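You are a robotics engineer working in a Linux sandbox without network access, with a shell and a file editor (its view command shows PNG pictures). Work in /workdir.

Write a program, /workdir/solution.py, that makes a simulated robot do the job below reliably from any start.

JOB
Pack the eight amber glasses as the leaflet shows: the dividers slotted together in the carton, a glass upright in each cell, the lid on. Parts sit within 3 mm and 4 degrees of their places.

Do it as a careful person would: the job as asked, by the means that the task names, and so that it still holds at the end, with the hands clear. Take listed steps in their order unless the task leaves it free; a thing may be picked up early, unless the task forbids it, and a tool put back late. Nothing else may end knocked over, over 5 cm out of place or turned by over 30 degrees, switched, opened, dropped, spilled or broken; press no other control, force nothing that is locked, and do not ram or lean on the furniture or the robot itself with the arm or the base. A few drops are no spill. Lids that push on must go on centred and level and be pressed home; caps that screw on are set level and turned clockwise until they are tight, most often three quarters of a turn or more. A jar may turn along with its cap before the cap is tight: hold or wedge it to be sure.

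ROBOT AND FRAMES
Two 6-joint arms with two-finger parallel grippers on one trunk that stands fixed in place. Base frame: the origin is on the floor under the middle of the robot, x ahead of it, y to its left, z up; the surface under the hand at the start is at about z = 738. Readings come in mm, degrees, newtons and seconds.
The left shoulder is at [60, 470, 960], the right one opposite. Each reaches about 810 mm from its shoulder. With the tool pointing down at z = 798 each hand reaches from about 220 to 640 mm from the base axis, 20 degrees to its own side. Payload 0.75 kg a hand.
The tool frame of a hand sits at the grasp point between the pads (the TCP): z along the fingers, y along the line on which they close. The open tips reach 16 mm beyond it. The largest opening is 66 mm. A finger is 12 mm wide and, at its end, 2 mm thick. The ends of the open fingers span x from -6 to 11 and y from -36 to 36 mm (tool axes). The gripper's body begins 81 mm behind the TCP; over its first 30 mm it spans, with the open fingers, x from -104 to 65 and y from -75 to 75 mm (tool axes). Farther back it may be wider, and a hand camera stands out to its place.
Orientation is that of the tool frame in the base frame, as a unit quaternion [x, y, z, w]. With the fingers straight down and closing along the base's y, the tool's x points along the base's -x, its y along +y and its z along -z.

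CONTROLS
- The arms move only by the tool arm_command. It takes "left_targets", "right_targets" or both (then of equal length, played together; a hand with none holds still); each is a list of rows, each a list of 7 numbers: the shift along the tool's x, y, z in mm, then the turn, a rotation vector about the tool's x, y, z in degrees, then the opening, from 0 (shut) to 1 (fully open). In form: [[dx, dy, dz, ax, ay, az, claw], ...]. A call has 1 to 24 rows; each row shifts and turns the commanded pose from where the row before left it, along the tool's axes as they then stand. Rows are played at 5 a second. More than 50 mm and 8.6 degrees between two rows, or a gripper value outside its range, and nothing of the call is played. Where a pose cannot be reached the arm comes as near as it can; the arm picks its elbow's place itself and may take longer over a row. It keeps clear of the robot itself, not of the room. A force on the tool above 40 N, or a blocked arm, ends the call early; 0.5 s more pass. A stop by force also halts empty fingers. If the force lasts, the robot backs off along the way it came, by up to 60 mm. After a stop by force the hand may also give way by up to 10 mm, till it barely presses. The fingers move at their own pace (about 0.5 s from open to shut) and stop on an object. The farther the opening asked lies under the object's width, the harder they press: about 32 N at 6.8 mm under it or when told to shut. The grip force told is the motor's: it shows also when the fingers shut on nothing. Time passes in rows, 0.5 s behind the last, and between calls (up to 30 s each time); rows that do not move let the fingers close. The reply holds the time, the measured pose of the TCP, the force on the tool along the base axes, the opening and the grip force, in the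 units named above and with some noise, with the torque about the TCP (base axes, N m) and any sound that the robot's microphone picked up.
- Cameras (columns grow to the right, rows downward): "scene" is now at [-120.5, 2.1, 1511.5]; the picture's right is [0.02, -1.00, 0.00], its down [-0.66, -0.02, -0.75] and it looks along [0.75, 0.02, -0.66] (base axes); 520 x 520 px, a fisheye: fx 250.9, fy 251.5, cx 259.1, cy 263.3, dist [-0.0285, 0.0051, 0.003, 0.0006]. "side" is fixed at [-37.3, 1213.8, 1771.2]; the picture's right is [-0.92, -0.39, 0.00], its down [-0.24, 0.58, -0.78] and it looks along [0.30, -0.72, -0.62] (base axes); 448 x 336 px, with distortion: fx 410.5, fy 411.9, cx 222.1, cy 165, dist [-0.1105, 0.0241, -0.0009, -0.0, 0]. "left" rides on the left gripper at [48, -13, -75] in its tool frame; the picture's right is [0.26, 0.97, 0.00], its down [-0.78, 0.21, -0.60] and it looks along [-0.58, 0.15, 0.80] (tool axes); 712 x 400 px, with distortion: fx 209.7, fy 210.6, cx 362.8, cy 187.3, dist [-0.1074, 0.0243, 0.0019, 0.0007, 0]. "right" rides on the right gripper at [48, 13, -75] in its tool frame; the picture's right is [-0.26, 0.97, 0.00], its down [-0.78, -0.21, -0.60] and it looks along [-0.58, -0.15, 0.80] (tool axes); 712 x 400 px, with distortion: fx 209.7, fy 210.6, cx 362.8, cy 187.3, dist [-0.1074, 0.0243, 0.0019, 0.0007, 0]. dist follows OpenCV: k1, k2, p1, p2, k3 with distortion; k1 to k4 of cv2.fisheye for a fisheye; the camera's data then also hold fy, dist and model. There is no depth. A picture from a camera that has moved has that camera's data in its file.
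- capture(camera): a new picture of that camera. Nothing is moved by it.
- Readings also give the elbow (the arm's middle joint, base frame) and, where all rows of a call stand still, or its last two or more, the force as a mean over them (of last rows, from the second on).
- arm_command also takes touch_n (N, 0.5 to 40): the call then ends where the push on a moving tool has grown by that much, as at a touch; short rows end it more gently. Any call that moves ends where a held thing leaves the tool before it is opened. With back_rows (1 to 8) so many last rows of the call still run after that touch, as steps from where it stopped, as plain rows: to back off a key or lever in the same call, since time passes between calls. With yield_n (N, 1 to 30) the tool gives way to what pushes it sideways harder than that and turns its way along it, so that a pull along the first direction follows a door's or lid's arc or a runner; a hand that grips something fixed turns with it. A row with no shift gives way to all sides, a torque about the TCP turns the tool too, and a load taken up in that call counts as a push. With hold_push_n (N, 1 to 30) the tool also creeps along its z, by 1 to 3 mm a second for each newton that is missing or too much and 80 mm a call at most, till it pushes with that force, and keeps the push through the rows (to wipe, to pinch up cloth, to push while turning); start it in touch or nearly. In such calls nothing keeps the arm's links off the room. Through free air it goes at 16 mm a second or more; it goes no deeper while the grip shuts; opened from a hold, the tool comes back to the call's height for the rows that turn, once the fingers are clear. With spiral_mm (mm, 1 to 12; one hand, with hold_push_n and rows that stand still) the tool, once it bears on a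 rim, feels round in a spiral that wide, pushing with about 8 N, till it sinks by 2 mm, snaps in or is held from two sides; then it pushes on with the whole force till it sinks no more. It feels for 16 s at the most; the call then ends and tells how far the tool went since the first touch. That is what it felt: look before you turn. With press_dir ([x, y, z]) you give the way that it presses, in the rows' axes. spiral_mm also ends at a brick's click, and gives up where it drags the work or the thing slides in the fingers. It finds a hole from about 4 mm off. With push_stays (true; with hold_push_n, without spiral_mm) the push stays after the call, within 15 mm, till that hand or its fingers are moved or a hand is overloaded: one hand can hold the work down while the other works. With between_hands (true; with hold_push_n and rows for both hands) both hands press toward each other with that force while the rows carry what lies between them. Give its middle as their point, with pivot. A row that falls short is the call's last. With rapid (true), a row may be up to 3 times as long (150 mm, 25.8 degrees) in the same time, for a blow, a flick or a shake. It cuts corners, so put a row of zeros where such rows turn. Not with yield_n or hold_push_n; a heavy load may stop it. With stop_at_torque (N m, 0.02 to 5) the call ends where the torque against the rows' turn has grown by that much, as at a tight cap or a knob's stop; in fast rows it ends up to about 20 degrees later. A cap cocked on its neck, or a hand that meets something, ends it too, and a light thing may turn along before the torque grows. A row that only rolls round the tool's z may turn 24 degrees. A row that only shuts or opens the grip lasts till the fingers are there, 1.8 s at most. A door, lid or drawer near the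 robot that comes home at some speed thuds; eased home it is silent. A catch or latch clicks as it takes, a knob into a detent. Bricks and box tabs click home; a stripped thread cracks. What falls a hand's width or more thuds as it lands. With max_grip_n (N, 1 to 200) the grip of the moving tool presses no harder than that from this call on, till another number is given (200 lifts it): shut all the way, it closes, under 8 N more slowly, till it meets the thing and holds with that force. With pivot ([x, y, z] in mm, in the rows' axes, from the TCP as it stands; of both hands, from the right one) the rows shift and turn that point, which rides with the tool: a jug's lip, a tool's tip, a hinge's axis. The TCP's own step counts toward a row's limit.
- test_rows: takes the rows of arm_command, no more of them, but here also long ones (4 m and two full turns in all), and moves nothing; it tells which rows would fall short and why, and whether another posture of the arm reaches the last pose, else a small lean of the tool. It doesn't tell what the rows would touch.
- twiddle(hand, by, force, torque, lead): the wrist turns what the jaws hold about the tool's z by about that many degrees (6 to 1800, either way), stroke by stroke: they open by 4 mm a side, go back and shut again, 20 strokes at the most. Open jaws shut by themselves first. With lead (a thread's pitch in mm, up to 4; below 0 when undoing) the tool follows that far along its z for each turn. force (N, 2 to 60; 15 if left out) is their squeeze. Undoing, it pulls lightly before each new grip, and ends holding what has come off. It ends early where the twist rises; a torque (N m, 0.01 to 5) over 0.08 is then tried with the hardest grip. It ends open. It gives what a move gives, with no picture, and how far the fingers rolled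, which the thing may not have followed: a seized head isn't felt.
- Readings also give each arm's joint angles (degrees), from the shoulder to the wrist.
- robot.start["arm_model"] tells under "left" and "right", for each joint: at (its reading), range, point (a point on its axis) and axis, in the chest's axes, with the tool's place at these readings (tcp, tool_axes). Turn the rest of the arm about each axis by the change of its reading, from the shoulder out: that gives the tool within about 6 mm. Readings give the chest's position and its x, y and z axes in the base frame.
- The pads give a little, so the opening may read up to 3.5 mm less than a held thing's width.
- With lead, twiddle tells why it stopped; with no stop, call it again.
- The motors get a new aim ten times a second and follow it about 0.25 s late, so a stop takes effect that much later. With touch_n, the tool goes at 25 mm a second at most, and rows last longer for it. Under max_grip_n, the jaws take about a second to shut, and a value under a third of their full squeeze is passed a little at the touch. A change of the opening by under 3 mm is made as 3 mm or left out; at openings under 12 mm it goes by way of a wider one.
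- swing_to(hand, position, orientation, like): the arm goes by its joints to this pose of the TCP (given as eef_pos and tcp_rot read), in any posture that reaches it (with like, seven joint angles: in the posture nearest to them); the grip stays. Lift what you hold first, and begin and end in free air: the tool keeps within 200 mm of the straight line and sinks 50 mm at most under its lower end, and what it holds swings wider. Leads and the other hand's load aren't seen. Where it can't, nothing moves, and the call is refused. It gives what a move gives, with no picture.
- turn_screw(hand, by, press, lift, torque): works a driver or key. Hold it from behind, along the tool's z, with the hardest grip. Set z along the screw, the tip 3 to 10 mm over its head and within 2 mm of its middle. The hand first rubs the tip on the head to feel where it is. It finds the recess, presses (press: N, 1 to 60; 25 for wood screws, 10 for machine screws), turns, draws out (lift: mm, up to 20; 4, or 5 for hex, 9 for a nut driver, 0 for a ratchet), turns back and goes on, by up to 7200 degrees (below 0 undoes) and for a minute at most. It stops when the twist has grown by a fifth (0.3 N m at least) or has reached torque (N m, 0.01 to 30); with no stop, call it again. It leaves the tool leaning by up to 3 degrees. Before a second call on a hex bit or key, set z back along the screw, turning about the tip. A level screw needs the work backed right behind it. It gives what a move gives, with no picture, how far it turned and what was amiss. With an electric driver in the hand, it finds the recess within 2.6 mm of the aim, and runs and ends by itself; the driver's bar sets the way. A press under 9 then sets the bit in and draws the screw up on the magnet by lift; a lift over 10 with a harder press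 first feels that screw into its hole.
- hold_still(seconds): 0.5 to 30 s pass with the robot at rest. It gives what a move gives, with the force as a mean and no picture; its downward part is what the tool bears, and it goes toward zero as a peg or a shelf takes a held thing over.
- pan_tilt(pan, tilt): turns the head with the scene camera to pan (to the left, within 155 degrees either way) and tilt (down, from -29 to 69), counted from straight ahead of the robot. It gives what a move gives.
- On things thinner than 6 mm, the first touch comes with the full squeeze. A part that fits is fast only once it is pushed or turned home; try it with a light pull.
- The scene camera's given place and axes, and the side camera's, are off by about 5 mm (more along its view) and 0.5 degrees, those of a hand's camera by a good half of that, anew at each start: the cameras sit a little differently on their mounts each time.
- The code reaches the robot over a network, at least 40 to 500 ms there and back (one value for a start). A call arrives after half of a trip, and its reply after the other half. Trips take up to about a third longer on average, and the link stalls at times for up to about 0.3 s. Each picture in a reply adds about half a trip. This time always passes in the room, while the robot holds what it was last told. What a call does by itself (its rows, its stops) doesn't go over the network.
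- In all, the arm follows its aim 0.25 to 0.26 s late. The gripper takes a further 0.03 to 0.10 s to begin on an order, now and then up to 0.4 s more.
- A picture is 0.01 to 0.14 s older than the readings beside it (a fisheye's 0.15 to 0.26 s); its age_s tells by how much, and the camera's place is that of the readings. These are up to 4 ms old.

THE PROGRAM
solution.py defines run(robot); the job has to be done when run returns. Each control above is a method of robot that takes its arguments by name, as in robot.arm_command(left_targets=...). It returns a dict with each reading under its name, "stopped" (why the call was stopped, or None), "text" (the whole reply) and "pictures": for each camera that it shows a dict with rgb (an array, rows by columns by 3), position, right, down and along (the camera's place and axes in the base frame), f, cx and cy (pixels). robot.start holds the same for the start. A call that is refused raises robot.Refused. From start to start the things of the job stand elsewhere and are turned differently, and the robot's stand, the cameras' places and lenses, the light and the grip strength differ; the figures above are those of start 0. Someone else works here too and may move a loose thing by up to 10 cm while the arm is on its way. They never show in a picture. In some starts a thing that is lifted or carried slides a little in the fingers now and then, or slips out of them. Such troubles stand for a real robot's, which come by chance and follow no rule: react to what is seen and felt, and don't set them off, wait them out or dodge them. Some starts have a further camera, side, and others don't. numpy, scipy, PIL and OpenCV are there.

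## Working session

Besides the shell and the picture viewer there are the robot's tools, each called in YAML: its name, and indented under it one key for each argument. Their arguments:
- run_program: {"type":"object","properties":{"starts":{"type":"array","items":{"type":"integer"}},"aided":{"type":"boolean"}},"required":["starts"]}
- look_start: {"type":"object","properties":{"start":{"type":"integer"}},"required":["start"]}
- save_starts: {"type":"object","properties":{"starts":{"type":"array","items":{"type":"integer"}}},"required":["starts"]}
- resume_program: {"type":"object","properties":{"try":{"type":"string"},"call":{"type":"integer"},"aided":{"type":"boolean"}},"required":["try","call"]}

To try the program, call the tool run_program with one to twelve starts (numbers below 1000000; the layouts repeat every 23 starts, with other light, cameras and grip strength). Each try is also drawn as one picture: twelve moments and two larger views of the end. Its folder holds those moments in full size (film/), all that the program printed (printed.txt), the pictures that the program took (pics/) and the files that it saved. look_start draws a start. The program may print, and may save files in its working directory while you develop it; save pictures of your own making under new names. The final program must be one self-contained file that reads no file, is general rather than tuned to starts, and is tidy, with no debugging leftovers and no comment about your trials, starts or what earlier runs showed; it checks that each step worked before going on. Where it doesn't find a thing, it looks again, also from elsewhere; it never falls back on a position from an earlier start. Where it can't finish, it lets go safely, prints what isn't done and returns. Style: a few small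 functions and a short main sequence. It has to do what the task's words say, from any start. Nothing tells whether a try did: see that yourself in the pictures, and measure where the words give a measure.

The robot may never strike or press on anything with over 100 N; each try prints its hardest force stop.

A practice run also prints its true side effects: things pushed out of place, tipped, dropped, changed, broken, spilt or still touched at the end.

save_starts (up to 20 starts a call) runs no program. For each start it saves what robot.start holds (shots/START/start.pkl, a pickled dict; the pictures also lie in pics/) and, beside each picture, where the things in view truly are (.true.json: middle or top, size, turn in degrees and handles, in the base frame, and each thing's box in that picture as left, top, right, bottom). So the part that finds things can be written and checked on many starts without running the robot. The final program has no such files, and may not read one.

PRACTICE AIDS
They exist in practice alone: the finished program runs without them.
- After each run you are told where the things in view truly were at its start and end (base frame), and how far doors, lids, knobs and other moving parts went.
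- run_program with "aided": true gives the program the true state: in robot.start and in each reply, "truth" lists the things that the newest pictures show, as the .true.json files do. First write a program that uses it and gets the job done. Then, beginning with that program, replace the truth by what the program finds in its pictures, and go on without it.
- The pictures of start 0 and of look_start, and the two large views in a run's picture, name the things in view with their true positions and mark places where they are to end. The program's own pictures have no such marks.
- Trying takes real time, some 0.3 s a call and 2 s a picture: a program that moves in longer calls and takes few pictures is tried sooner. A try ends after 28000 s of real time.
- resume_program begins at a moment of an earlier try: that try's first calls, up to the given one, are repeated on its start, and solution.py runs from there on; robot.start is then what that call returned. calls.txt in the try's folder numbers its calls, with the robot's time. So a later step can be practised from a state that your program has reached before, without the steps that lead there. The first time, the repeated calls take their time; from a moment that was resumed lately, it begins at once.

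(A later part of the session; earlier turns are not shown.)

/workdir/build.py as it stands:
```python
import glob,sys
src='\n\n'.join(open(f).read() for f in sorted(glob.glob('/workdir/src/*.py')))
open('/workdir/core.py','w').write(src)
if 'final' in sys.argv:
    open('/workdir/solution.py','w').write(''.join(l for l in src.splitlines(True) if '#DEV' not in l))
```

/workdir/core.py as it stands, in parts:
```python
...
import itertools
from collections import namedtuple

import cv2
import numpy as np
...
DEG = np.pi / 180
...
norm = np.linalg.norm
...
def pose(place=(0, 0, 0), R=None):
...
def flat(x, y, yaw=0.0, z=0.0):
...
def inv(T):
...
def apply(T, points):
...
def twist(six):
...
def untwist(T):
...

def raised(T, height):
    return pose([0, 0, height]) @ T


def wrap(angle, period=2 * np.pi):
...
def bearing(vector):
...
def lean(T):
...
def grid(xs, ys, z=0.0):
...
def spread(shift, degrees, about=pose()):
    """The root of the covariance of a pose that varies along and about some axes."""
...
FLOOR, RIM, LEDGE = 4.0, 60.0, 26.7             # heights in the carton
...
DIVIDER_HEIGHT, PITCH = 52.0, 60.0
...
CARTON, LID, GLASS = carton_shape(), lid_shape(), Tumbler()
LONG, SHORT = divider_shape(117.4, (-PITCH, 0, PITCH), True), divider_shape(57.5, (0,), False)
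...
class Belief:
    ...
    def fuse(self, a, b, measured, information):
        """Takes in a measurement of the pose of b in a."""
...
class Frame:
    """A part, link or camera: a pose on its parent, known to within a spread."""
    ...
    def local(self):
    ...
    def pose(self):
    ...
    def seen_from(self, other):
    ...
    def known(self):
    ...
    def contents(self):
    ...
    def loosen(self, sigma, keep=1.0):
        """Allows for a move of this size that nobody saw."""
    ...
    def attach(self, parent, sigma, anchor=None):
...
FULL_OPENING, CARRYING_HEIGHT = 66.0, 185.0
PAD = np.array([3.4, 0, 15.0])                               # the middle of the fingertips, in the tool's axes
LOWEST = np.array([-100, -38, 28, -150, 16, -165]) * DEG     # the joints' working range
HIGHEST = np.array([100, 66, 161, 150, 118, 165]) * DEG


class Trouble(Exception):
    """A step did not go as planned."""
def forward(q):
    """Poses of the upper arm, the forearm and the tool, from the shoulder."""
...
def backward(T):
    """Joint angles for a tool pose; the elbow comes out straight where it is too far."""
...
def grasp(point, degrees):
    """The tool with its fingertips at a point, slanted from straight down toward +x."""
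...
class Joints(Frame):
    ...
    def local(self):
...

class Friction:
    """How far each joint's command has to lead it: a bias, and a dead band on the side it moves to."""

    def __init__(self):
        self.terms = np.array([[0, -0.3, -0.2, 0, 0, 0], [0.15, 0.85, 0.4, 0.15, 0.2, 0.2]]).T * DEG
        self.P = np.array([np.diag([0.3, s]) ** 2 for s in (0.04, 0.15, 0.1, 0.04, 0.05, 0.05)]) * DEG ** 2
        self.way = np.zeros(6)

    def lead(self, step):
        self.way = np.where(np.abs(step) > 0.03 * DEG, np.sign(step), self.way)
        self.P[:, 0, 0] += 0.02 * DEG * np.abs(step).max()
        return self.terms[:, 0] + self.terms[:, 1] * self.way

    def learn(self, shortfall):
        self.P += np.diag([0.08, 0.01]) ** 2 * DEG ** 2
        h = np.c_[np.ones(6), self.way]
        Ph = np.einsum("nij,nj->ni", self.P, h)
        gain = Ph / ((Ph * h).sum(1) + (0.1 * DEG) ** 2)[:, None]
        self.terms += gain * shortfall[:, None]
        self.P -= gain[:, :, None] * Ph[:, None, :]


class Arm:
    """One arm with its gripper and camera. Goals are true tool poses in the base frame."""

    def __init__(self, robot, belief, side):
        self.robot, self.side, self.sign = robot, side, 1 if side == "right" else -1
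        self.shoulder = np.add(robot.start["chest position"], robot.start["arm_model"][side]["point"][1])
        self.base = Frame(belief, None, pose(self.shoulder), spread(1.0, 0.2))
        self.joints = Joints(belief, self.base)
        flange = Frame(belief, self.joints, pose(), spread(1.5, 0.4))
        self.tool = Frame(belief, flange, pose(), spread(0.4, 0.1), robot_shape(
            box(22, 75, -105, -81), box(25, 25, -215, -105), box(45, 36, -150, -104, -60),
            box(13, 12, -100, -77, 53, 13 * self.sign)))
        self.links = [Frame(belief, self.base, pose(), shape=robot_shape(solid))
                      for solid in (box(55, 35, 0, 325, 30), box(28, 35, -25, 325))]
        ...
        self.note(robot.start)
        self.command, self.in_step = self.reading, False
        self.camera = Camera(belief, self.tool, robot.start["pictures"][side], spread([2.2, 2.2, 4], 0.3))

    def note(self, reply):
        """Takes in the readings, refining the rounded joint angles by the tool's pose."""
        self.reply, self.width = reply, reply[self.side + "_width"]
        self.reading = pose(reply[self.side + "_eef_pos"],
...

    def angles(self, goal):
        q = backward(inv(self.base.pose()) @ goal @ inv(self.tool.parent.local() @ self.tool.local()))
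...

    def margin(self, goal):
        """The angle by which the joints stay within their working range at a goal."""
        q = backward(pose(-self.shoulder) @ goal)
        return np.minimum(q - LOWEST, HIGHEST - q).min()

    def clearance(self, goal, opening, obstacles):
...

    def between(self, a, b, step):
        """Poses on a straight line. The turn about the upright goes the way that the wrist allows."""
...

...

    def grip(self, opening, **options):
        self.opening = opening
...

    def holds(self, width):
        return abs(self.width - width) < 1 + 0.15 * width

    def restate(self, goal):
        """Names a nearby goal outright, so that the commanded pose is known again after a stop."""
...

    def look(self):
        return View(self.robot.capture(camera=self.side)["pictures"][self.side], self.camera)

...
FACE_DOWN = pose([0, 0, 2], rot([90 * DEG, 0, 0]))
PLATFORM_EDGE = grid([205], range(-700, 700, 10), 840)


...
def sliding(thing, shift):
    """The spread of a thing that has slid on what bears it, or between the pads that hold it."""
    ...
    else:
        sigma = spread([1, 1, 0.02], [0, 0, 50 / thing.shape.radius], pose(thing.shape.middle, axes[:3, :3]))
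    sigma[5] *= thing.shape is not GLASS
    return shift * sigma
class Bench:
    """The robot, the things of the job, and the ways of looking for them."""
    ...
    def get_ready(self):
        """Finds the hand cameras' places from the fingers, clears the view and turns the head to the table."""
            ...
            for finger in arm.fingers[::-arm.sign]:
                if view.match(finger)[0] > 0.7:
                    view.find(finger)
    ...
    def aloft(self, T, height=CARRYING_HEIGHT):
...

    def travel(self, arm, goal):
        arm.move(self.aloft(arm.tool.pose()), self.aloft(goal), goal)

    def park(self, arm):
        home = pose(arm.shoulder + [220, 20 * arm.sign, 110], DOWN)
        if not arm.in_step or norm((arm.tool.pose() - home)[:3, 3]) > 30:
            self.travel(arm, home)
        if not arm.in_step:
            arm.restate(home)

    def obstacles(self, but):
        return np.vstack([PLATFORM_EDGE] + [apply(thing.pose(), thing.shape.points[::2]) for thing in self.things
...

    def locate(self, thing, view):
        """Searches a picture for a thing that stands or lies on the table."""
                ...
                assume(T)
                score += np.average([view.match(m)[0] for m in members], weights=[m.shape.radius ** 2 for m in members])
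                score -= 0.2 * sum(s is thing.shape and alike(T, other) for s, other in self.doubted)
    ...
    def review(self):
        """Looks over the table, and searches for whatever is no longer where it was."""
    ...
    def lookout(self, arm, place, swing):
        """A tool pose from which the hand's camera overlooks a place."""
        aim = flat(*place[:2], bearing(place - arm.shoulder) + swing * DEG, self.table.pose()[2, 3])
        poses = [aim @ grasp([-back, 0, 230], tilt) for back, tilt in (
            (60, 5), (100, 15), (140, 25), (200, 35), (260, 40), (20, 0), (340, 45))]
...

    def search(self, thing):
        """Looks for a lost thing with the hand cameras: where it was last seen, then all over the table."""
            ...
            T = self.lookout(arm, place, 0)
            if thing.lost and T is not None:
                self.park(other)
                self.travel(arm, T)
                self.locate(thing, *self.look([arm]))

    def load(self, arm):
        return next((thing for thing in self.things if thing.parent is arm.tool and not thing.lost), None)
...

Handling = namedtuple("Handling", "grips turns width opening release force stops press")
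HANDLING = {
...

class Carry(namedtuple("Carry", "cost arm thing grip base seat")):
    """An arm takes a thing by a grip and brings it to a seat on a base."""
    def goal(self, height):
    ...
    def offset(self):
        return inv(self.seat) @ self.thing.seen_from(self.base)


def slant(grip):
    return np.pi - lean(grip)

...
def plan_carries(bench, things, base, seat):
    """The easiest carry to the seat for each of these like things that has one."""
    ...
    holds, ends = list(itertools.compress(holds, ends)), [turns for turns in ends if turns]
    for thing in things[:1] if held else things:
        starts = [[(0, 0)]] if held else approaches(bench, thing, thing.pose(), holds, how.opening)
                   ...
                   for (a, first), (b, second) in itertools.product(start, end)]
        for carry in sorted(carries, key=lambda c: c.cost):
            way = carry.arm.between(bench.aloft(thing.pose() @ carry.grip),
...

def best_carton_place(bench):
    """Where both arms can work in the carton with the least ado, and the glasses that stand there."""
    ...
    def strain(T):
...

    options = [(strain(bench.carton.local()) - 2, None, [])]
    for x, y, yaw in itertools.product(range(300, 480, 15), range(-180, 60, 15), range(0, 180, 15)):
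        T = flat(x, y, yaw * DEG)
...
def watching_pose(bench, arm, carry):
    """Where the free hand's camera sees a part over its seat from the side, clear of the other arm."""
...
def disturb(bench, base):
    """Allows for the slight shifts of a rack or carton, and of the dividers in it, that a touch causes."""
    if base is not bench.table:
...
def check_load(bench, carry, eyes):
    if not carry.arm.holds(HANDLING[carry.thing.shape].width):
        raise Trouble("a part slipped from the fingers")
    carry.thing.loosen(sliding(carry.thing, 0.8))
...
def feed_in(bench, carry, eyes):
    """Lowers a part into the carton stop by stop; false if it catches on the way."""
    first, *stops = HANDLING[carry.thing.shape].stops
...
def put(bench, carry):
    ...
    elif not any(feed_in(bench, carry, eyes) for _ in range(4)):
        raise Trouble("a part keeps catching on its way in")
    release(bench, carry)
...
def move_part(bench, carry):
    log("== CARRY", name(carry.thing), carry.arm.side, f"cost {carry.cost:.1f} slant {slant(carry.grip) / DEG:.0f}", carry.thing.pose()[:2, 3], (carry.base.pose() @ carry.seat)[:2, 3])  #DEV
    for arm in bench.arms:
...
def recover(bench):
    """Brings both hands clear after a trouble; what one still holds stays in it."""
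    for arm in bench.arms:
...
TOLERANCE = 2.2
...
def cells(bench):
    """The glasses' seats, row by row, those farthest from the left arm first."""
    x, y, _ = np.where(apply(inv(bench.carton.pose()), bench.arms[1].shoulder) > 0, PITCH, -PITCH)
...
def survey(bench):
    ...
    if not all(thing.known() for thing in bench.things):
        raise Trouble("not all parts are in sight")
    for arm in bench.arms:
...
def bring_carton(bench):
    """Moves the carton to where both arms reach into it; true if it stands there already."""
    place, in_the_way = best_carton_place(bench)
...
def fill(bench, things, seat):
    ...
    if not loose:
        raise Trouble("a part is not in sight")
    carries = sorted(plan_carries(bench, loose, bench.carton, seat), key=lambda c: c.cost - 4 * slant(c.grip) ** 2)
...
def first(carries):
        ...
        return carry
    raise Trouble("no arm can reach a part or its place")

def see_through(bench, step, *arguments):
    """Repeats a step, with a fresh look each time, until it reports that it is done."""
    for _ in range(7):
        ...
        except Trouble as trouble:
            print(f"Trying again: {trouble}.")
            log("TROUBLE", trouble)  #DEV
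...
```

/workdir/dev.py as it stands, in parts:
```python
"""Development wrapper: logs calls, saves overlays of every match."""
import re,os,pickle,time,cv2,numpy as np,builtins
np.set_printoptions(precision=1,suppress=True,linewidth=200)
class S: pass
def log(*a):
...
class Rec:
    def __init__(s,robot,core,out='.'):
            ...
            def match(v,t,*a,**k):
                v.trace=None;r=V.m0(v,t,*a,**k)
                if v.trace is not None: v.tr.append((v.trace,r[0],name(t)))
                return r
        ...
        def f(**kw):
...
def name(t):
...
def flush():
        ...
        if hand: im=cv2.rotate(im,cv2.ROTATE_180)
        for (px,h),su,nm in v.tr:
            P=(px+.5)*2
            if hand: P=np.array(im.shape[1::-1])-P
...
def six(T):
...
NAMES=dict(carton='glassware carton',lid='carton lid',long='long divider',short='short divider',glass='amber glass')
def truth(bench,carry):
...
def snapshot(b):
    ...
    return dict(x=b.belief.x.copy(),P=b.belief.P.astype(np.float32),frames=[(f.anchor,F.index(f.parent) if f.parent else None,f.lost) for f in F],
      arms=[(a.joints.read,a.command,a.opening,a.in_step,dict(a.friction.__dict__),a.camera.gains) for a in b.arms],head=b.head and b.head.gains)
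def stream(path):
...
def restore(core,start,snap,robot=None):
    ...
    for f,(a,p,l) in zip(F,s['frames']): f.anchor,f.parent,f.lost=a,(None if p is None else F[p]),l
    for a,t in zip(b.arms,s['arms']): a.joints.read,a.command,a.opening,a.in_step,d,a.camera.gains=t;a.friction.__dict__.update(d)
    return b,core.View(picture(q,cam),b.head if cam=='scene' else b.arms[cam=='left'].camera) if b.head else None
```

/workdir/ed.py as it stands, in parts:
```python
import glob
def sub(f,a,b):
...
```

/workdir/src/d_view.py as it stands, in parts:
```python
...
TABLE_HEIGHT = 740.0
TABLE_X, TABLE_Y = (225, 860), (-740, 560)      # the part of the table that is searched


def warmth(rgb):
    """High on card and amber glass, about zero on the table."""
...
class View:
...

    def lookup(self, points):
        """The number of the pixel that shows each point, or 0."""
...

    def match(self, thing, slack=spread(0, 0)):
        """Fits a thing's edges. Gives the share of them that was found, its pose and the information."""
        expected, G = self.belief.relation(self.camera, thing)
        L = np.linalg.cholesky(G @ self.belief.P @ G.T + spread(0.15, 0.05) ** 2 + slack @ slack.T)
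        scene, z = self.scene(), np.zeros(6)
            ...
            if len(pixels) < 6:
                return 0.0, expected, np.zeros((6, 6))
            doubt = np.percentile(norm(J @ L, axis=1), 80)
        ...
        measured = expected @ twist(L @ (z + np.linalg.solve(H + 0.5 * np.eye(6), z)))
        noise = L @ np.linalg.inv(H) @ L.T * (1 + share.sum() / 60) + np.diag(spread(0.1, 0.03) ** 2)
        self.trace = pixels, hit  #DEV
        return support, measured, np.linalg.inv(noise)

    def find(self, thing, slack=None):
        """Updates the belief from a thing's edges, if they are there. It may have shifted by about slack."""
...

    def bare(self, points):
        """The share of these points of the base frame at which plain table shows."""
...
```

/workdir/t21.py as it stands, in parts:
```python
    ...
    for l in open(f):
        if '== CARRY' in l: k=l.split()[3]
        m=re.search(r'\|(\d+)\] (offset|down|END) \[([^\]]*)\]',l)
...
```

```bash
cd /workdir && export OPENBLAS_NUM_THREADS=1 && cat > /tmp/e.py <<'EOF'
from ed import *
# ---- arm
between('e','class Friction','class Arm','''class Friction:
    """Learns how far the command has to lead the joints.

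    The terms are the offset of the commanded pose and, for each joint, a passing error, a bias and a dead band.
    """

    def __init__(self):
        self.terms = np.r_[np.zeros(12), 0, -0.75, -0.45, 0, 0, 0, 0.12, 0.54, 0.4, 0.1, 0.15, 0.11] * DEG
        self.P = np.diag(np.repeat([0, 0.12, 0.08, 0.05], 6) * DEG) ** 2
        self.way, self.causes = np.zeros(6), None

    def restart(self, tool):
        sigma = spread(5, 1, tool)
        self.terms[:6], self.P = 0, block_diag(sigma @ sigma.T, self.P[6:, 6:])

    def lead(self, aim, step):
        way = np.where(np.abs(step) > 0.02 * DEG, np.sign(step), self.way)
        keep = np.r_[np.ones(6), np.exp(-3 * np.abs(step).max() - 0.4 * (way != self.way)), np.ones(12)]
        self.terms *= keep
        self.P = np.outer(keep, keep) * self.P + np.diag(1 - keep ** 2) * (0.12 * DEG) ** 2
        tool = forward(aim)[2]
        offset = np.array([backward(twist(six) @ tool) - aim for six in 1e-5 * np.eye(6)]).T / 1e-5
        load = np.diag([1, 0.3 + np.sin(aim[1] + 0.2) + 0.6 * np.sin(aim[1] + aim[2]), 1, 1, 1, 1])
        self.way, self.causes = way, np.c_[offset, np.eye(6), load, load * way]
        return self.causes @ self.terms

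    def learn(self, shortfall):
        self.P[6:12, 6:12] += np.diag((0.04 * DEG) ** 2 + 0.1 * shortfall ** 2)
        H = self.causes
        gain = self.P @ H.T @ np.linalg.inv(H @ self.P @ H.T + np.eye(6) * (0.06 * DEG) ** 2)
        self.terms += gain @ shortfall
        self.P -= gain @ H @ self.P


''')
sub('e','''        self.command, self.in_step = self.reading, False
''','''        self.restart()
''')
sub('e','''    def angles(self, goal):''','''    def restart(self):
        """Takes the measured pose for the commanded one, as at the start and after a stop."""
        self.command = self.reading
        self.friction.restart(pose(-self.shoulder) @ self.reading)

    def angles(self, goal):''')
sub('e','''        return np.minimum(q - LOWEST, HIGHEST - q).min()
''','''        x, _, z = apply(goal, [0, 0, -HAND]) - PLATFORM_EDGE[0]
        return min(*(q - LOWEST), *(HIGHEST - q), max(x - 60, z - 120) / 100)
''')
sub('e','[-100, -38, 28,','[-100, -28, 28,')
sub('e','''HIGHEST = np.array([100, 66, 161, 150, 118, 165]) * DEG
''','''HIGHEST = np.array([100, 66, 161, 150, 118, 165]) * DEG
PLATFORM_EDGE = grid([205], range(-700, 700, 10), 840)       # the front of the robot's own body
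''')
sub('f','''PLATFORM_EDGE = grid([205], range(-700, 700, 10), 840)
''','')
between('e','    def between(self','    def grip(self','''    def sweep(self, a, b):
        """Poses from a to b at even steps of the joints, which keeps these within their range."""
        first, last = (backward(pose(-self.shoulder) @ T) for T in (a, b))
        steps = np.linspace(first, last, 2 + int(np.abs(last - first).max() / (15 * DEG)))
        return [a] + [pose(self.shoulder) @ forward(q)[2] for q in steps[1:-1]] + [b]

    def play(self, commands, **options):
        rows = []
        for command in commands:
            for T in between(self.command, command, 48):
                step = untwist(inv(self.command) @ T)
                rows.append(np.r_[step[:3], step[3:] / DEG, self.opening / FULL_OPENING].tolist())
                self.command = T
        for first in range(0, len(rows), 24):
            reply = self.robot.arm_command(**{self.side + "_targets": rows[first:first + 24]}, **options)
            self.note(reply)
            if reply["stopped"] or "out of reach" in reply["text"]:
                self.restart()
                raise Trouble(f"the {self.side} arm was stopped: {reply['stopped'] or 'out of reach'}")

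    def move(self, *goals, step=35.0, free=True):
        """Goes through the goals in straight lines; free means that it ends touching nothing."""
        start = self.tool.pose()
        aims = [self.joints.read] + [self.angles(T) for a, b in zip((start,) + goals, goals)
                                     for T in between(a, b, step)]
        steps = np.diff(aims, axis=0)
        commands = [pose(self.shoulder) @ forward(aim + self.friction.lead(aim, change))[2]
                    for aim, change in zip(aims, [steps[0], *steps])]
        gone = untwist(inv(start) @ goals[-1])
        keep = np.exp(-norm(gone[:3]) / 400 - norm(gone[3:]))
        self.tool.loosen(spread(0.5, 0.12) * np.sqrt(1 - keep ** 2), keep)
        self.play(commands + commands[-1:])
        if free:
            self.friction.learn(aims[-1] - self.joints.read)

    def settle(self, goal, point=PAD, within=0.7):
        """Brings a point that rides with the tool onto its place, from above, so that no joint turns back."""
        for _ in range(4):
            told = []  #DEV
            for height in (8, 5, 2.5, 0):
                self.move(raised(goal, height), step=8)
                told += [(apply(self.tool.pose(), point) - apply(raised(goal, height), point)).round(1)]  #DEV
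            log("  settle", *told)  #DEV
            if norm((apply(self.tool.pose(), point) - apply(goal, point)) * [1, 1, 0.4]) < within:
                break

''')
between('e','    def restate','    def look','')
sub('e','self.reply, self.width = reply, reply[self.side + "_width"]','self.width = reply[self.side + "_width"]')
sub('a','def raised(T','''def between(a, b, step):
    """Poses on the straight way from a to b; a degree counts as 6 mm."""
    change = untwist(inv(a) @ b)
    count = int(max(norm(change[:3]), 6 * norm(change[3:]) / DEG) / step) + 1
    return [a @ twist(change * i / count) for i in range(1, count)] + [b]


def raised(T''')
# ---- view
sub('d','''def warmth(rgb):''','''Fit = namedtuple("Fit", "support evidence pose information")


def warmth(rgb):''')
sub('d','''is searched


Fit''','''is searched
SEEN = 0.22                                     # the share of its edges by which a thing counts as seen

Fit''')
sub('d','''"""Fits a thing's edges. Gives the share of them that was found, its pose and the information."""''','''"""Fits a thing's edges. The support is the share of them found, in the direction that has the least."""''')
sub('d','def match(self, thing, slack=spread(0, 0)):','def match(self, thing):')
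sub('d',' ** 2 + slack @ slack.T)',' ** 2)')
sub('d','return 0.0, expected, np.zeros((6, 6))','return Fit(0.0, 0.0, expected, None)')
sub('d','return support, measured, np.linalg.inv(noise)','return Fit(support, (hit - 0.2) @ share, measured, np.linalg.inv(noise))')
sub('d','np.diag(spread(0.1, 0.03) ** 2)','spread(0.1, 0.03) ** 2')
between('d','    def find(self','    def bare','''    def find(self, thing):
        """Updates the belief from a thing's edges, if they are there."""
        fit = self.match(thing)
        if fit.support > SEEN:
            self.belief.fuse(self.camera, thing, fit.pose, fit.information)
        return fit

''')
# ---- bench
sub('f','''    else:
        sigma = spread([1, 1, 0.02], [0, 0, 50''','''    elif thing.shape in (LONG, SHORT) and thing.parent.shape and lean(axes) < 1:
        sigma = spread([0.1, 0.5, 0.02] if thing.parent.shape is CARTON else [1, 0.1, 0.02],
                       [0.25, 0, 40 / thing.shape.radius], pose(thing.shape.middle))
    else:
        sigma = spread([1, 1, 0.02], [0, 0, 50''')
sub('f','view.match(finger)[0]','view.match(finger).support')
sub('f','''np.average([view.match(m)[0] for m in members], weights=[m.shape.radius ** 2 for m in members])''','''np.average([view.match(m).support for m in members], weights=[m.shape.radius for m in members])''')
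between('f','    def travel','    def obstacles','''    def travel(self, arm, goal):
        arm.move(*map(self.aloft, arm.sweep(self.aloft(arm.tool.pose()), self.aloft(goal))), goal)

    def park(self, arm):
        home = pose(arm.shoulder + [220, 20 * arm.sign, 110], DOWN)
        if norm((arm.tool.pose() - home)[:3, 3]) > 30:
            self.travel(arm, home)

''')
between('f','    def look(self','    def locate','''    def follow(self, views, thing):
        """Measures a thing, weighing whether it has stayed or slid; true if it is seen."""
        belief, outcomes = self.belief, []
        before = belief.x, belief.P
        was = thing.local()  #DEV
        for slid, order in [(False, views)] + [(True, order) for order in itertools.permutations(views)]:
            belief.x, belief.P = map(np.copy, before)
            thing.loosen(sliding(thing, 6 * slid))
            fits = [view.find(thing) for view in order]
            seen = max(fit.support for fit in fits) > SEEN + 0.12 * slid
            evidence = sum(fit.evidence for fit in fits)
            outcomes.append((seen, 0.8 * evidence - 4 if slid else evidence, belief.x, belief.P))
            outcomes[-1][2].flags.writeable = True; self.notes[id(belief.x)] = "SLID " * slid + "/".join(f"{f.support * 100:.0f}" for f in fits)  #DEV
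        seen, _, belief.x, belief.P = max(outcomes, key=lambda outcome: outcome[:2])
        self.told += [f"{name(thing)} {self.notes[id(belief.x)]} e" + ",".join(f"{o[1]:.0f}" for o in outcomes) + f" {six(inv(was) @ thing.local())}" * (thing is not self.carton or "SLID" in self.notes[id(belief.x)])]  #DEV
        if not seen:
            belief.x, belief.P = before
        return seen

    def measure(self, views, wanted):
        """Measures what is near the hand cameras, and gives those of the wanted things that are not seen."""
        missing = set(wanted)
        self.told, self.notes = [], {}  #DEV
        for thing in filter(Frame.known, self.things):
            if thing not in wanted:
                for view in views:
                    if norm(thing.seen_from(view.camera)[:3, 3]) < 150 + 2.5 * thing.shape.radius:
                        view.find(thing)
                        self.told += [f"{name(thing)[0]}{view.last.support * 100:.0f}"]  #DEV
            elif self.follow(views, thing):
                missing.remove(thing)
        log(" see", *self.told)  #DEV
        return missing

    def report(self, missing):
        for thing in missing - set(map(self.load, self.arms)):
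            thing.lost = True
            self.doubted.append((thing.shape, thing.pose()))
        if missing:
            raise Trouble("a part is not where it should be")

    def look(self, arms, *wanted):
        self.report(self.measure([arm.look() for arm in arms], wanted))

''')
sub('f','''                self.locate(thing, *self.look([arm]))
''','''                view = arm.look()
                self.measure([view], [])
                self.locate(thing, view)
''')
EOF
python3 - < /tmp/e.py && python3 - <<'EOF'
s=open('dev.py').read()
s=s.replace("v.trace=None;r=V.m0(v,t,*a,**k)\n                if v.trace is not None: v.tr.append((v.trace,r[0],name(t)))","v.trace=None;r=v.last=V.m0(v,t,*a,**k)\n                if v.trace is not None and (t not in v.tr or r[0]>v.tr[t][1]+.1): v.tr[t]=(v.trace,r[0],name(t))").replace("v.tr=[]","v.tr={}").replace("in v.tr:\n","in v.tr.values():\n")
s=s.replace("a.opening,a.in_step,dict(a.friction.__dict__)","a.opening,0,copy.deepcopy(a.friction.__dict__)").replace("a.opening,a.in_step,d,a.camera.gains=t;a.friction.__dict__.update(d)","a.opening,_,d,a.camera.gains=t;'causes' in d and a.friction.__dict__.update(d)").replace("import re,","import copy,re,")
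open('dev.py','w').write(s)
EOF
cat t10.py
```

```text
"""Plans all layouts from the truth."""
from t4 import *
import json,builtins,core,dev
dev.S.core=core
for s in map(int,sys.argv[1:]) if sys.argv[1:] else range(23):
    r=R();r.start=pickle.load(open(f'shots/{s}/start.pkl','rb'));b=Bench(r);T={}
    import glob
    for f in glob.glob(f'shots/{s}/pics/*.true.json'):
        d=json.load(open(f))
        for t in (d if isinstance(d,list) else d['things']): T[t['name'],tuple(t['centre'])]=t
    of=lambda n:[flat(*t['centre'][:2],t['yaw']*DEG) for t in T.values() if t['name']==n]
    z=spread(0,0);b.carton.attach(b.table,z,of('glassware carton')[0]);b.lid.attach(b.table,z,of('carton lid')[0]);b.rack.attach(b.table,z,of('long divider')[0]@flat(0,48))
    for g,P in zip(b.glasses,of('amber glass')): g.attach(b.table,z,P)
    o=[];t0=time.time()
    def mv(b,c):
        o.append(f"{name(c.thing)[0] if c.base is b.carton else name(c.thing)[0].upper()}{c.arm.side[0]}{slant(c.grip)/DEG:.0f}:{c.cost-2*slant(c.grip)**2:.1f}"+(f"({c.seat[0,3]:.0f},{c.seat[1,3]:.0f},{bearing(c.seat[:,0])/DEG:.0f})" if c.thing is b.carton else ''))
        if c.base is b.carton: c.thing.attach(c.arm.tool,z,inv(c.grip));watching_pose(b,[a for a in b.arms if a is not c.arm][0],c)
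        c.thing.attach(c.base,z,c.seat)
    core.move_part=mv;b.review=lambda:0;core.recover=lambda b:0;builtins.log=lambda *a:0
    try:
        see_through(b,bring_carton);see_through(b,fill,b.dividers[:1],LONG_SEAT)
        for seat in SHORT_SEATS: see_through(b,fill,b.dividers[1:],seat)
        for seat in cells(b): see_through(b,fill,b.glasses,seat)
        see_through(b,fill,[b.lid],LID_SEAT)
    except Trouble as e: o.append('FAIL')
    print(s,f'{time.time()-t0:.0f}s',*o)
```

```bash
cd /workdir && export OPENBLAS_NUM_THREADS=1 && cat > src/h_handle.py <<'EOF'
# ---------------------------------------------------------------- handling


def take(bench, carry):
    arm, thing, how = carry.arm, carry.thing, HANDLING[carry.thing.shape]
    arm.opening = FULL_OPENING
    overviews = [bench.aloft(thing.pose() @ carry.grip @ pose([0, 0, -back])) for back in (130, 70, 0)]
    bench.travel(arm, next((T for T in overviews if arm.margin(T) > 0), overviews[-1]))
    thing.loosen(sliding(thing, 1))
    bench.look([arm], thing)
    arm.opening = how.release if thing.parent is bench.carton else how.opening
    arm.move(bench.aloft(thing.pose() @ carry.grip, 125), raised(thing.pose() @ carry.grip, 30), step=20)
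    bench.look([arm], thing)
    arm.move(raised(thing.pose() @ carry.grip, 24), step=8)
    arm.settle(thing.pose() @ carry.grip, within=1.2)
    log("at", six(inv(carry.grip) @ arm.tool.seen_from(thing)))  #DEV
    arm.grip(0, max_grip_n=how.force)
    log("grip", arm.width)  #DEV
    if not arm.holds(how.width):
        arm.grip(how.release)
        bench.report({thing})
    disturb(bench, thing.parent)
    thing.attach(arm.tool, spread(1, [1.5, 1.5, thing.shape is not GLASS], pose(apply(carry.grip, PAD))))


def disturb(bench, base):
    """Allows for the slight shifts of a rack or carton, and of the dividers in it, that a touch causes."""
    if base is not bench.table:
        base.loosen(sliding(base, 0.6))
        for divider in set(base.contents()) & set(bench.dividers):
            divider.loosen(sliding(divider, 1))


def check_load(bench, carry, eyes):
    if not carry.arm.holds(HANDLING[carry.thing.shape].width):
        raise Trouble("a part slipped from the fingers")
    carry.thing.loosen(sliding(carry.thing, 0.8))
    mates = [bench.carton] + bench.dividers[:carry.thing.shape is SHORT] if carry.base is bench.carton else []
    bench.look(eyes, carry.thing, *mates)
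    log("offset", six(carry.offset()))  #DEV


def line_up(bench, carry, eyes, height):
    for _ in range(4):
        carry.settle(height)
        check_load(bench, carry, eyes)
        if norm(carry.offset()[:2, 3]) < HANDLING[carry.thing.shape].play and lean(carry.offset()) < 1.5 * DEG:
            break


def feed_in(bench, carry, eyes):
    """Lowers a part into the carton stop by stop; false if it catches on the way."""
    above, *stops = HANDLING[carry.thing.shape].stops
    line_up(bench, carry, eyes, above)
    for height in stops:
        carry.arm.move(carry.goal(height), step=2 if carry.thing.shape is SHORT else 5, free=False)
        disturb(bench, carry.base)
        check_load(bench, carry, eyes)
        if carry.offset()[2, 3] > height + 3 or lean(carry.offset()) > 3 * DEG:
            carry.arm.move(raised(carry.arm.tool.pose(), above - height), step=4, free=False)
            return False
    return True


def release(bench, carry):
    arm, thing, how = carry.arm, carry.thing, HANDLING[carry.thing.shape]
    carry.settle(2.5, within=0.8 if carry.base is bench.carton and thing.shape in (GLASS, LONG) else 2.5)
    arm.move(carry.goal(-how.press), step=2, free=False)
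    log("down", six(carry.offset()))  #DEV
    offset, level = untwist(carry.offset()), np.array([1, 1, 0, 0, 0, 1])
    doubt = np.abs(offset) * (1 - level) * (carry.base is bench.carton and offset[2] > 2)
    thing.attach(carry.base, spread(0.3, 0.2) + np.diag(doubt), carry.seat @ twist(offset * level))
    thing.loosen(sliding(thing, 2))
    disturb(bench, carry.base)
    if thing.shape is LONG:
        arm.grip(8)
    arm.grip(how.release)
    arm.move(raised(arm.tool.pose(), 24), step=5)
    arm.opening = FULL_OPENING
    arm.move(bench.aloft(arm.tool.pose(), 140))


def put(bench, carry):
    """Carries a held part to its seat, or only sets it right if it is nearly there."""
    arm, eyes = carry.arm, [carry.arm]
    far = norm(carry.offset()[:3, 3]) > 12 or carry.offset()[2, 3] > TOLERANCE
    if far:
        arm.move(raised(arm.tool.pose(), 24), step=8, free=False)
        bench.travel(arm, bench.aloft(carry.goal(0)))
    if carry.base is bench.carton:
        helper = next(other for other in bench.arms if other is not arm)
        bench.travel(helper, watching_pose(bench, helper, carry))
        eyes.append(helper)
    check_load(bench, carry, eyes)
    if carry.base is bench.table:
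        arm.move(carry.goal(15), step=15)
        check_load(bench, carry, eyes)
    elif far and not any(feed_in(bench, carry, eyes) for _ in range(4)):
        raise Trouble("a part keeps catching on its way in")
    release(bench, carry)
    bench.look(eyes, carry.thing)
    log("END", six(carry.offset()), truth(bench, carry))  #DEV


def move_part(bench, carries):
    """Does the first of these carries."""
    carry = next(iter(carries), None)
    if carry is None:
        raise Trouble("no arm can reach a part or its place")
    log("== CARRY", name(carry.thing), carry.arm.side, f"cost {carry.cost:.1f} slant {slant(carry.grip) / DEG:.0f}", carry.thing.pose()[:2, 3], (carry.base.pose() @ carry.seat)[:2, 3])  #DEV
    for arm in bench.arms:
        if arm is not carry.arm:
            bench.park(arm)
    if not bench.load(carry.arm):
        take(bench, carry)
    put(bench, carry)


def recover(bench):
    """Brings both hands clear after a trouble; what one still holds stays in it."""
    for arm in bench.arms:
        load = bench.load(arm)
        if load and not arm.holds(HANDLING[load.shape].width):
            load.attach(bench.table, spread(0, 0))
            load.lost = True
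            with suppress(Trouble):
                arm.grip(HANDLING[load.shape].release)
        arm.move(bench.aloft(arm.tool.pose()), step=8)
    for arm in bench.arms:
        if not bench.load(arm):
            bench.park(arm)
EOF
cat > src/i_job.py <<'EOF'
# ---------------------------------------------------------------- the job

LONG_SEAT, LID_SEAT = flat(0, 0, z=FLOOR), flat(0, 0, z=27.3)
SHORT_SEATS = [flat(x, 0, 90 * DEG, FLOOR) for x in (0, PITCH, -PITCH)]


def miss(bench, thing, seat):
    """How far a thing is from a seat in the carton, with each degree counted as 0.75 mm."""
    if thing.lost or thing.parent is not bench.carton:
        return np.inf
    offset = inv(seat) @ thing.local()
    turn = 0 if thing.shape is GLASS else abs(wrap(bearing(offset[:, 0]), np.pi))
    return max(norm(apply(offset, thing.shape.middle) - thing.shape.middle), 0.75 * max(lean(offset), turn) / DEG)


def cells(bench):
    """The glasses' seats, row by row, those farthest from the left arm first."""
    x, y, _ = np.where(apply(inv(bench.carton.pose()), bench.arms[1].shoulder) > 0, PITCH, -PITCH)
    return [flat(x * column, y * row, z=FLOOR) for row in (-0.5, 0.5) for column in (-1.5, -0.5, 0.5, 1.5)]


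def inspect(bench):
    """Lets each hand's camera measure the carton and what is in it from two sides."""
    wanted = [bench.carton] + bench.carton.contents()
    missing = set(wanted)
    for thing in wanted[1:]:
        thing.loosen(sliding(thing, 1.5))
    for arm in bench.arms:
        for other in bench.arms:
            bench.park(other)
        for swing in (-20, 20):
            bench.travel(arm, bench.lookout(arm, bench.carton.pose()[:3, 3], swing))
            missing &= bench.measure([arm.look()], wanted)
    bench.report(missing)
    log("INSPECT", report(bench))  #DEV


def survey(bench):
    if not all(thing.known() for thing in bench.things):
        raise Trouble("not all parts are in sight")
    inspect(bench)
    return True


def bring_carton(bench):
    """Moves the carton to where both arms reach into it; true if it stands there already."""
    place, in_the_way = best_carton_place(bench)
    if in_the_way:
        footprint = apply(place, grid(range(-140, 141, 20), range(-80, 81, 20)))
        move_part(bench, plan_set_down(bench, bench.in_hand() or in_the_way, footprint))
    elif place is not None:
        move_part(bench, plan_carries(bench, [bench.carton], bench.table, place))
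    return place is None


def fill(bench, things, seat):
    """Brings one of the things to a seat in the carton, or corrects the one that sits badly there."""
    chosen = (bench.in_hand() or [thing for thing in things if miss(bench, thing, seat) < 25]
              or [thing for thing in things if thing.known() and thing.parent is not bench.carton])
    if not chosen:
        raise Trouble("a part is not in sight")
    carries = sorted(plan_carries(bench, chosen, bench.carton, seat), key=lambda c: c.cost - 4 * slant(c.grip) ** 2)
    if not carries and chosen[0].shape is GLASS:
        carries = plan_set_down(bench, chosen)
    move_part(bench, carries)


def pack(bench, things, seats):
    """Fills the first seat that lacks its thing; true once all are seen to sit well."""
    def open_seats():
        return [seat for seat in seats if min(miss(bench, thing, seat) for thing in things) > TOLERANCE]

    if open_seats():
        fill(bench, things, open_seats()[0])
    if len(seats) > 1 and not open_seats():
        inspect(bench)
    return not open_seats()


def see_through(bench, step, *arguments):
    """Repeats a step, with a fresh look each time, until it reports that it is done."""
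    troubles = 0
    for _ in range(22):
        try:
            if troubles:
                recover(bench)
            bench.review()
            for thing in bench.things:
                bench.search(thing)
            if step(bench, *arguments):
                return
            troubles = 0
        except (Trouble, bench.robot.Refused) as trouble:
            log("TROUBLE", trouble)  #DEV
            troubles += 1
            if troubles == 5:
                raise Trouble(trouble) from None
            print(f"Trying again: {trouble}.")
    raise Trouble("a part does not stay in its place")


def run(robot):
    bench = Bench(robot)
    bench.get_ready()
    see_through(bench, survey)
    see_through(bench, bring_carton)
    see_through(bench, pack, bench.dividers[:1], [LONG_SEAT])
    see_through(bench, pack, bench.dividers[1:], SHORT_SEATS)
    see_through(bench, pack, bench.glasses, cells(bench))
    see_through(bench, pack, [bench.lid], [LID_SEAT])
    for arm in bench.arms:
        bench.park(arm)
    log("FINISHED")  #DEV
EOF
cat > /tmp/e.py <<'EOF'
from ed import *
sub('a','from collections import namedtuple\n','from collections import namedtuple\nfrom contextlib import suppress\n')
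between('g','Handling = named','class Carry','''TOLERANCE = 2.2         # a part that is seen farther than this from its seat is corrected

# For each kind of part: the grips, and in how many turns about its axis they fit; the reading and the openings
# of the fingers and their force; the heights at which it is checked on its way in, the sideways error allowed
# at the first of them, and how far it is pressed at the end.
Handling = namedtuple("Handling", "grips turns width opening release force stops play press")
HANDLING = {
    CARTON: Handling([grasp([x, y, 44], tilt) for x in (-80, -40, 0) for y in (-60.6, 60.6) for tilt in (0, 15, 30)],
                     turns=2, width=3, opening=26, release=26, force=32, stops=(), play=3, press=2),
    LONG: Handling([grasp([-28, 0, 38], tilt) for tilt in range(0, 50, 5)],
                   turns=2, width=3, opening=22, release=22, force=32, stops=(62, 47, 12), play=1.2, press=1.5),
    SHORT: Handling([grasp([-17, 0, 38], tilt) for tilt in range(0, 50, 5)],
                    turns=2, width=3, opening=22, release=22, force=32, stops=(61, 47, 16), play=0.8, press=2),
    GLASS: Handling([grasp([0, 0, 65], tilt) for tilt in (0, 10, 20, 28, 36, 44, 50, 56, 62, 68, 74)],
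                    turns=24, width=41, opening=66, release=52, force=20, stops=(64, 12), play=2, press=1.5),
    LID: Handling([grasp([0, 0, 77], tilt) for tilt in range(0, 50, 5)],
                  turns=2, width=15, opening=50, release=50, force=32, stops=(41, 20), play=1, press=8),
}


''')
sub('g','''        return inv(self.seat) @ self.thing.seen_from(self.base)
''','''        return inv(self.seat) @ self.thing.seen_from(self.base)

    def settle(self, height, within=0.7):
        self.arm.settle(self.goal(height), self.thing.local()[:3, 3], within)
''')
between('g','        for carry in sorted(carries, key','def best_carton_place','''        if carries:
            yield min(carries, key=lambda carry: carry.cost)


def plan_set_down(bench, things, keep_free=np.zeros((0, 3))):
    """Carries to a free spot of the table that is easy to reach."""
    spots = sorted(grid(range(280, 640, 30), range(-560, 300, 30))[:, :2], key=lambda spot: norm(spot - [350, 170]))
    for thing in things:
        taken = np.vstack([bench.obstacles(thing), keep_free])[:, :2]
        room = norm(thing.shape.vertices[:, :2], axis=1).max() + 40
        for spot in spots:
            if norm(taken - spot, axis=1).min() > room and norm(spot - thing.pose()[:2, 3]) > 40:
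                yield from plan_carries(bench, [thing], bench.table, flat(*spot))


''')
sub('g','for thing in things[:1] if held else things:','for thing in things:')
sub('e','point=PAD, within=0.7):','point, within):')
sub('h','carry.grip, within=1.2)','carry.grip, PAD, 1.2)')
sub('e','abs(self.width - width) < 1 + 0.15 * width','abs(self.width - width) < min(0.6 * width, 3.3)')
sub('f','''    def load(self, arm):''','''    def in_hand(self):
        return list(filter(None, map(self.load, self.arms)))

    def load(self, arm):''')
sub('f','missing - set(map(self.load, self.arms))','missing - set(self.in_hand())')
between('f','        poses = [aim @ grasp([-back','    def search','''        poses = [aim @ grasp([-back, 0, 195], tilt) for back, tilt in (
            (110, 5), (70, 0), (140, 20), (200, 35), (20, 0), (260, 40), (340, 45), (420, 50))]
        return max(poses, key=lambda T: min(arm.margin(T), 0))

''')
sub('f','thing.lost and T is not None:','thing.lost and arm.margin(T) > 0:')
EOF
python3 - < /tmp/e.py && python3 build.py && cat >> dev.py <<'EOF'

def report(b):
    """Belief and truth of all that is in the carton."""
    c=S.core;T=S.rec.truth or [];C=[t for t in T if t['name']=='glassware carton'];o=[]
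    if C: y=c.bearing(b.carton.pose()[:,0]);y+=c.wrap(C[0]['yaw']*c.DEG-y,np.pi);B=c.flat(*C[0]['centre'][:2],c.bearing(b.carton.pose()[:,0]),C[0]['centre'][2]-30)
    for t in b.carton.contents():
        m=c.apply(t.local(),t.shape.middle);g=t.shape is c.GLASS;s=np.round((m[:2]-30*g)/60)*60+30*g
        o.append(f"{name(t)[0]}{(m[:2]-s).round(1)}"+('' if g else f"{c.wrap(c.bearing(t.local()[:,0]),np.pi/2)/c.DEG:.1f}"))
        L=[(c.apply(c.inv(B),u['centre'])[:2]-s,u) for u in T if u['name']==NAMES[name(t)]] if C else []
        if L: e,u=min(L,key=lambda e:np.linalg.norm(e[0]));o[-1]+=f"={e.round(1)}"+('' if g else f"{c.wrap(u['yaw']*c.DEG-y,np.pi/2)/c.DEG:.0f}")
    return ' '.join(o)
builtins.report=report
EOF
python3 - <<'EOF'
s=open('t10.py').read()
i=s.index("    core.move_part=mv");j=s.index("    except Trouble")
s=s[:i]+"""    core.move_part=mv;b.review=lambda:0;core.recover=core.inspect=lambda b:0;builtins.log=lambda *a:0;r.Refused=KeyError;b.table.anchor=pose([0,0,[t for t in T.values() if t['name']=='glassware carton'][0]['centre'][2]-30])
    try:
        see_through(b,bring_carton);see_through(b,pack,b.dividers[:1],[LONG_SEAT]);see_through(b,pack,b.dividers[1:],SHORT_SEATS)
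        o.append('L%.0f'%(min(a.margin(b.lookout(a,P,w)) for a in b.arms for w in(-20,20) for P in (b.carton.pose()[:3,3],of('glassware carton')[0][:3,3]))/DEG))
        see_through(b,pack,b.glasses,cells(b));see_through(b,pack,[b.lid],[LID_SEAT])
"""+s[j:]
s=s.replace("    def mv(b,c):\n","    def mv(b,c):\n        c=next(iter(c),None)\n        if not c: raise Trouble('none')\n")
open('t10.py','w').write(s)
EOF
(python3 t10.py $(seq 0 11) > /tmp/o1 2>&1 & python3 t10.py $(seq 12 22) > /tmp/o2 2>&1; wait); cat /tmp/o1 /tmp/o2 | ./sq
```

```text
0 7s Gl0:.8 Cr0:.9(315,-60,90) lr0:1.3 sr10:2.3 sr10:2.3 sr10:1.7 L30 gl36:1.7 gl36:1.8 gl20:1.4 gl0:1.3 gl28:1.7 gl20:1.5 gl0:1.3 gl0:1.3 lr0:.8
1 6s lr0:1.3 sr10:2.3 sr15:2.3 sr15:1.6 L34 gr44:2.0 gl44:2.0 gl44:2.1 gl44:2.5 gr44:2.3 gr28:1.7 gl28:1.8 gl28:2.1 lr20:1.0
2 7s lr0:1.3 sr10:2.2 sr10:2.2 sr10:1.6 L26 gl44:1.9 gl36:1.7 gl28:1.6 gr36:2.2 gl36:1.9 gr10:1.6 gl20:1.6 gl10:1.6 lr0:.9
3 7s Gl28:1.2 Cr15:1.1(315,-60,-90) lr0:1.3 sr10:2.3 sr10:2.3 sr10:1.7 L7 gl36:1.8 gl20:1.5 gl10:1.3 gl0:1.3 gr36:2.4 gl10:1.7 gr36:2.5 gl68:8.0 lr0:1.0
4 7s Gl0:.8 Cl15:1.0(315,-60,-90) lr0:1.3 sr10:2.3 sr10:2.3 sr10:1.9 L15 gl36:1.7 gl36:1.6 gl10:1.3 gl10:1.3 gl28:1.7 gl10:1.7 gl0:1.4 gl0:1.3 lr0:.9
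5 6s Cr0:.9(375,-120,0) lr0:1.3 sr10:2.2 sr10:2.2 sr10:1.6 L15 gr44:2.1 gl44:1.9 gl44:2.1 gl28:1.8 gl36:1.9 gr10:1.3 gl20:1.5 gr10:1.5 lr0:1.0
6 8s Gl10:.9 Cr0:1.1(315,-45,-90) lr0:1.3 sr10:2.3 sr10:2.3 sr15:1.6 L28 gl44:2.1 gl28:1.5 gl10:1.3 gl10:1.3 gl28:1.8 gr36:2.2 gl0:1.3 gl0:1.3 lr0:.9
7 6s lr5:1.5 sr10:2.2 sr10:2.2 sr15:1.5 L29 gr36:1.9 gl44:2.2 gl28:1.7 gl20:1.4 gr44:3.3 gl44:2.3 gl28:1.7 gl10:1.5 lr0:.9
8 7s Cr0:.9(315,-60,90) lr0:1.3 sr10:2.3 sr10:2.3 sr15:1.8 L30 gl36:1.7 gl36:1.8 gl10:1.3 gl0:1.3 gl28:1.8 gl20:1.5 gl0:1.3 gl0:1.3 lr0:.9
9 7s Cr0:1.0(315,-105,-90) lr0:1.3 sr10:2.3 sr10:2.3 sr10:1.7 L27 gl44:2.1 gl36:1.7 gl28:1.6 gl20:1.4 gl36:2.3 gl28:1.7 gl10:1.5 gl0:1.3 lr0:.9
10 7s Cr0:.9(315,-60,90) lr0:1.3 sr10:2.3 sr10:2.3 sr10:1.7 L14 gl36:1.6 gl20:1.4 gl20:1.5 gl44:2.3 gl28:1.7 gl20:1.5 gl0:1.3 gr36:2.3 lr5:.9
11 7s Cl15:.9(315,-60,90) lr0:1.3 sr10:2.3 sr10:2.3 sr15:1.6 L30 gl36:1.8 gr36:2.0 gl10:1.3 gl10:1.3 gl28:1.8 gr10:1.5 gl0:1.3 gl0:1.3 lr0:.9
12 7s Gl20:1.0 Cr0:.8(375,-90,-120) lr0:1.3 sr10:2.4 sr10:2.4 sr10:1.9 L29 gl44:2.0 gl36:1.8 gl28:1.6 gr10:1.4 gl28:1.8 gl20:1.6 gl10:1.6 gl10:1.6 lr0:.8
13 7s Cr0:.9(390,-60,-165) lr0:1.3 sr10:2.2 sr10:2.2 sr15:1.6 L25 gl36:1.7 gl28:1.7 gl28:1.8 gr10:1.6 gl20:1.6 gl20:1.7 gl10:1.5 gr28:2.2 lr0:1.0
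14 7s Cl15:1.0(315,-90,90) lr10:1.5 sr15:2.5 sr20:2.7 sr25:2.2 L27 gl44:2.4 gl28:1.5 gl10:1.5 gl0:1.3 gl36:2.2 gl20:1.8 gl10:1.5 gl0:1.3 lr5:1.0
15 9s Gl10:.9 Gl0:.8 Cr0:.9(315,-60,90) lr0:1.3 sr10:2.3 sr10:2.3 sr15:1.7 L18 gl36:1.7 gl20:1.4 gl20:1.5 gl0:1.3 gl28:1.8 gl20:1.5 gl0:1.4 gl0:1.3 lr0:.9
16 7s Cr0:.9(315,-60,90) lr0:1.3 sr10:2.3 sr10:2.4 sr10:1.9 L30 gl36:1.7 gl20:1.5 gl10:1.3 gr28:1.7 gr50:3.2 gl10:1.7 gl0:1.3 gl0:1.3 lr0:.8
17 7s Cr0:1.0(315,-60,90) lr0:1.3 sr10:2.3 sr10:2.3 sr15:1.7 L23 gl36:1.6 gl20:1.5 gl10:1.3 gl10:1.3 gl28:1.7 gl20:1.5 gl0:1.3 gl0:1.3 lr0:.9
18 6s lr0:1.3 sr10:2.3 sr10:2.3 sr15:1.7 L24 gl44:2.0 gr50:2.5 gl36:1.8 gl28:1.9 gl28:1.7 gl20:1.5 gl20:1.5 gl20:1.9 lr0:.9
19 7s Cr0:.9(315,-90,-90) lr0:1.3 sr10:2.3 sr10:2.3 sr10:1.8 L29 gl44:2.1 gl28:1.5 gl10:1.5 gl10:1.3 gl36:2.3 gl20:1.6 gl10:1.5 gl0:1.3 lr15:1.1
20 7s Cr0:1.0(375,-90,-180) lr0:1.4 sr10:2.2 sr10:2.3 sr15:1.7 L22 gl44:1.7 gl36:1.8 gl28:1.6 gl20:1.7 gr28:1.7 gr36:2.0 gr10:1.3 gl10:1.6 lr5:1.0
21 7s Cl0:.9(315,-60,-90) lr0:1.3 sr10:2.3 sr10:2.3 sr10:1.7 L30 gl36:1.6 gl28:1.5 gl20:1.5 gl0:1.3 gl28:1.6 gl10:1.7 gl0:1.3 gr28:2.3 lr0:.9
22 8s Gl28:1.3 Cr0:1.0(375,-90,0) lr0:1.3 sr10:2.2 sr10:2.2 sr15:1.5 L29 gl44:2.0 gl36:1.6 gl50:2.6 gl20:1.7 gr36:2.1 gl20:1.5 gr10:1.3 gl10:1.5 lr0:.9
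```

```bash
cd /workdir && export OPENBLAS_NUM_THREADS=1 && cat > /tmp/e.py <<'EOF'
from ed import *
sub('g','''    options = [(strain(bench.carton.local()) - 2, None, [])]
''','''    options = [] if bench.in_hand() else [(strain(bench.carton.pose()) - 2, None, [])]
''')
sub('i','''    if in_the_way:
''','''    if bench.in_hand():
        in_the_way = [thing for thing in bench.in_hand() if thing is not bench.carton]
    if in_the_way:
''')
sub('i','bench.in_hand() or in_the_way, footprint','in_the_way, footprint')
between('i','    carries = sorted(plan_carries(bench, chosen','def pack','''    carries = [carry for carry in plan_carries(bench, chosen, bench.carton, seat) if slant(carry.grip) < 52 * DEG]
    carries.sort(key=lambda carry: carry.cost - 4 * slant(carry.grip) ** 2)     # far ones first, while there is room
    move_part(bench, plan_set_down(bench, chosen) if chosen[0].shape is GLASS and not carries else carries)


''')
EOF
python3 - < /tmp/e.py && python3 build.py && python3 t10.py 3 | ./sq; cat t4.py | head -40
```

```text
3 7s Gl28:1.2 Cr15:1.1(315,-60,-90) lr0:1.3 sr10:2.3 sr10:2.3 sr10:1.7 L7 gl36:1.8 gl20:1.5 gl10:1.3 gl0:1.3 gr36:2.4 gl10:1.7 gr36:2.5 Gl68:3.3 gl0:1.3 lr0:1.0
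from core import *
import pickle,time,sys
from t1 import draw,R
from mont import mont
SHP={'glassware carton':(CARTON,0),'carton lid':(LID,0),'long divider':(LONG,8),'short divider':(SHORT,8),'amber glass':(GLASS,0)}
def world(b,truth,sig=5):
    c=[t for t in truth if t['name']=='glassware carton'][0]
    table=Frame(b,None,pose([0,0,c['centre'][2]-30]),spread([0,0,sig],0));th=[]
    for t in truth:
        if t['name'] in SHP:
            s,z=SHP[t['name']]
            th.append(Frame(b,table,flat(*t['centre'][:2],(t.get('yaw') or 0)*DEG,z),spread([sig,sig,.2],np.array([1.5*(z>0),0,2*(s is not GLASS)])),s));th[-1].name=t['name']
    return table,th
if __name__=='__main__':
 for s in (13,18,2,10):
    L=pickle.load(open(f'runs/006_start{s}/log.pkl','rb'))
    r=R();r.start=pickle.load(open(f'shots/{s}/start.pkl','rb'));b=Belief();A={k:Arm(r,b,k) for k in('left','right')}
    truth=L[0] if isinstance(L[0],list) else L[0]['truth']
    table,th=world(b,truth);t0=time.time();S=[];n=0
    for e in L[1:]:
        if e['kind']!='pic' or e['side'] not in A: continue
        a=A[e['side']]
        for k in A.values(): k.note(e['rep'])
        a.tool.loosen(spread(.5,.12)*.8,.6)
        v=View(e['pic'],a.camera);row=[]
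        for t in sorted(th,key=lambda t:-t.shape.radius):
            if t.shape is GLASS: continue
            su,m,I=v.match(t);n+=1
            if su>.35: b.fuse(a.camera,t,m,I)
            row.append(su)
        S.append(row)
    S=np.array(S);S[S==0]=np.nan
    print(s,'time',(time.time()-t0)/n,'median',np.nanmedian(S,0),'p10',np.nanpercentile(S,10,0))
    for k,a in A.items(): print(k,(a.camera.local()-a.camera.anchor)[:3,3],b.x[a.tool.parent.index][:3],'sum',(a.tool.parent.local()@a.camera.local()-a.camera.anchor)[:3,3],b.x[a.joints.index]/DEG)
    print(b.x[table.index][2],[ (b.x[t.index]*[1,1,1,57,57,57]).round(1).tolist() for t in th if t.shape is not GLASS])
```

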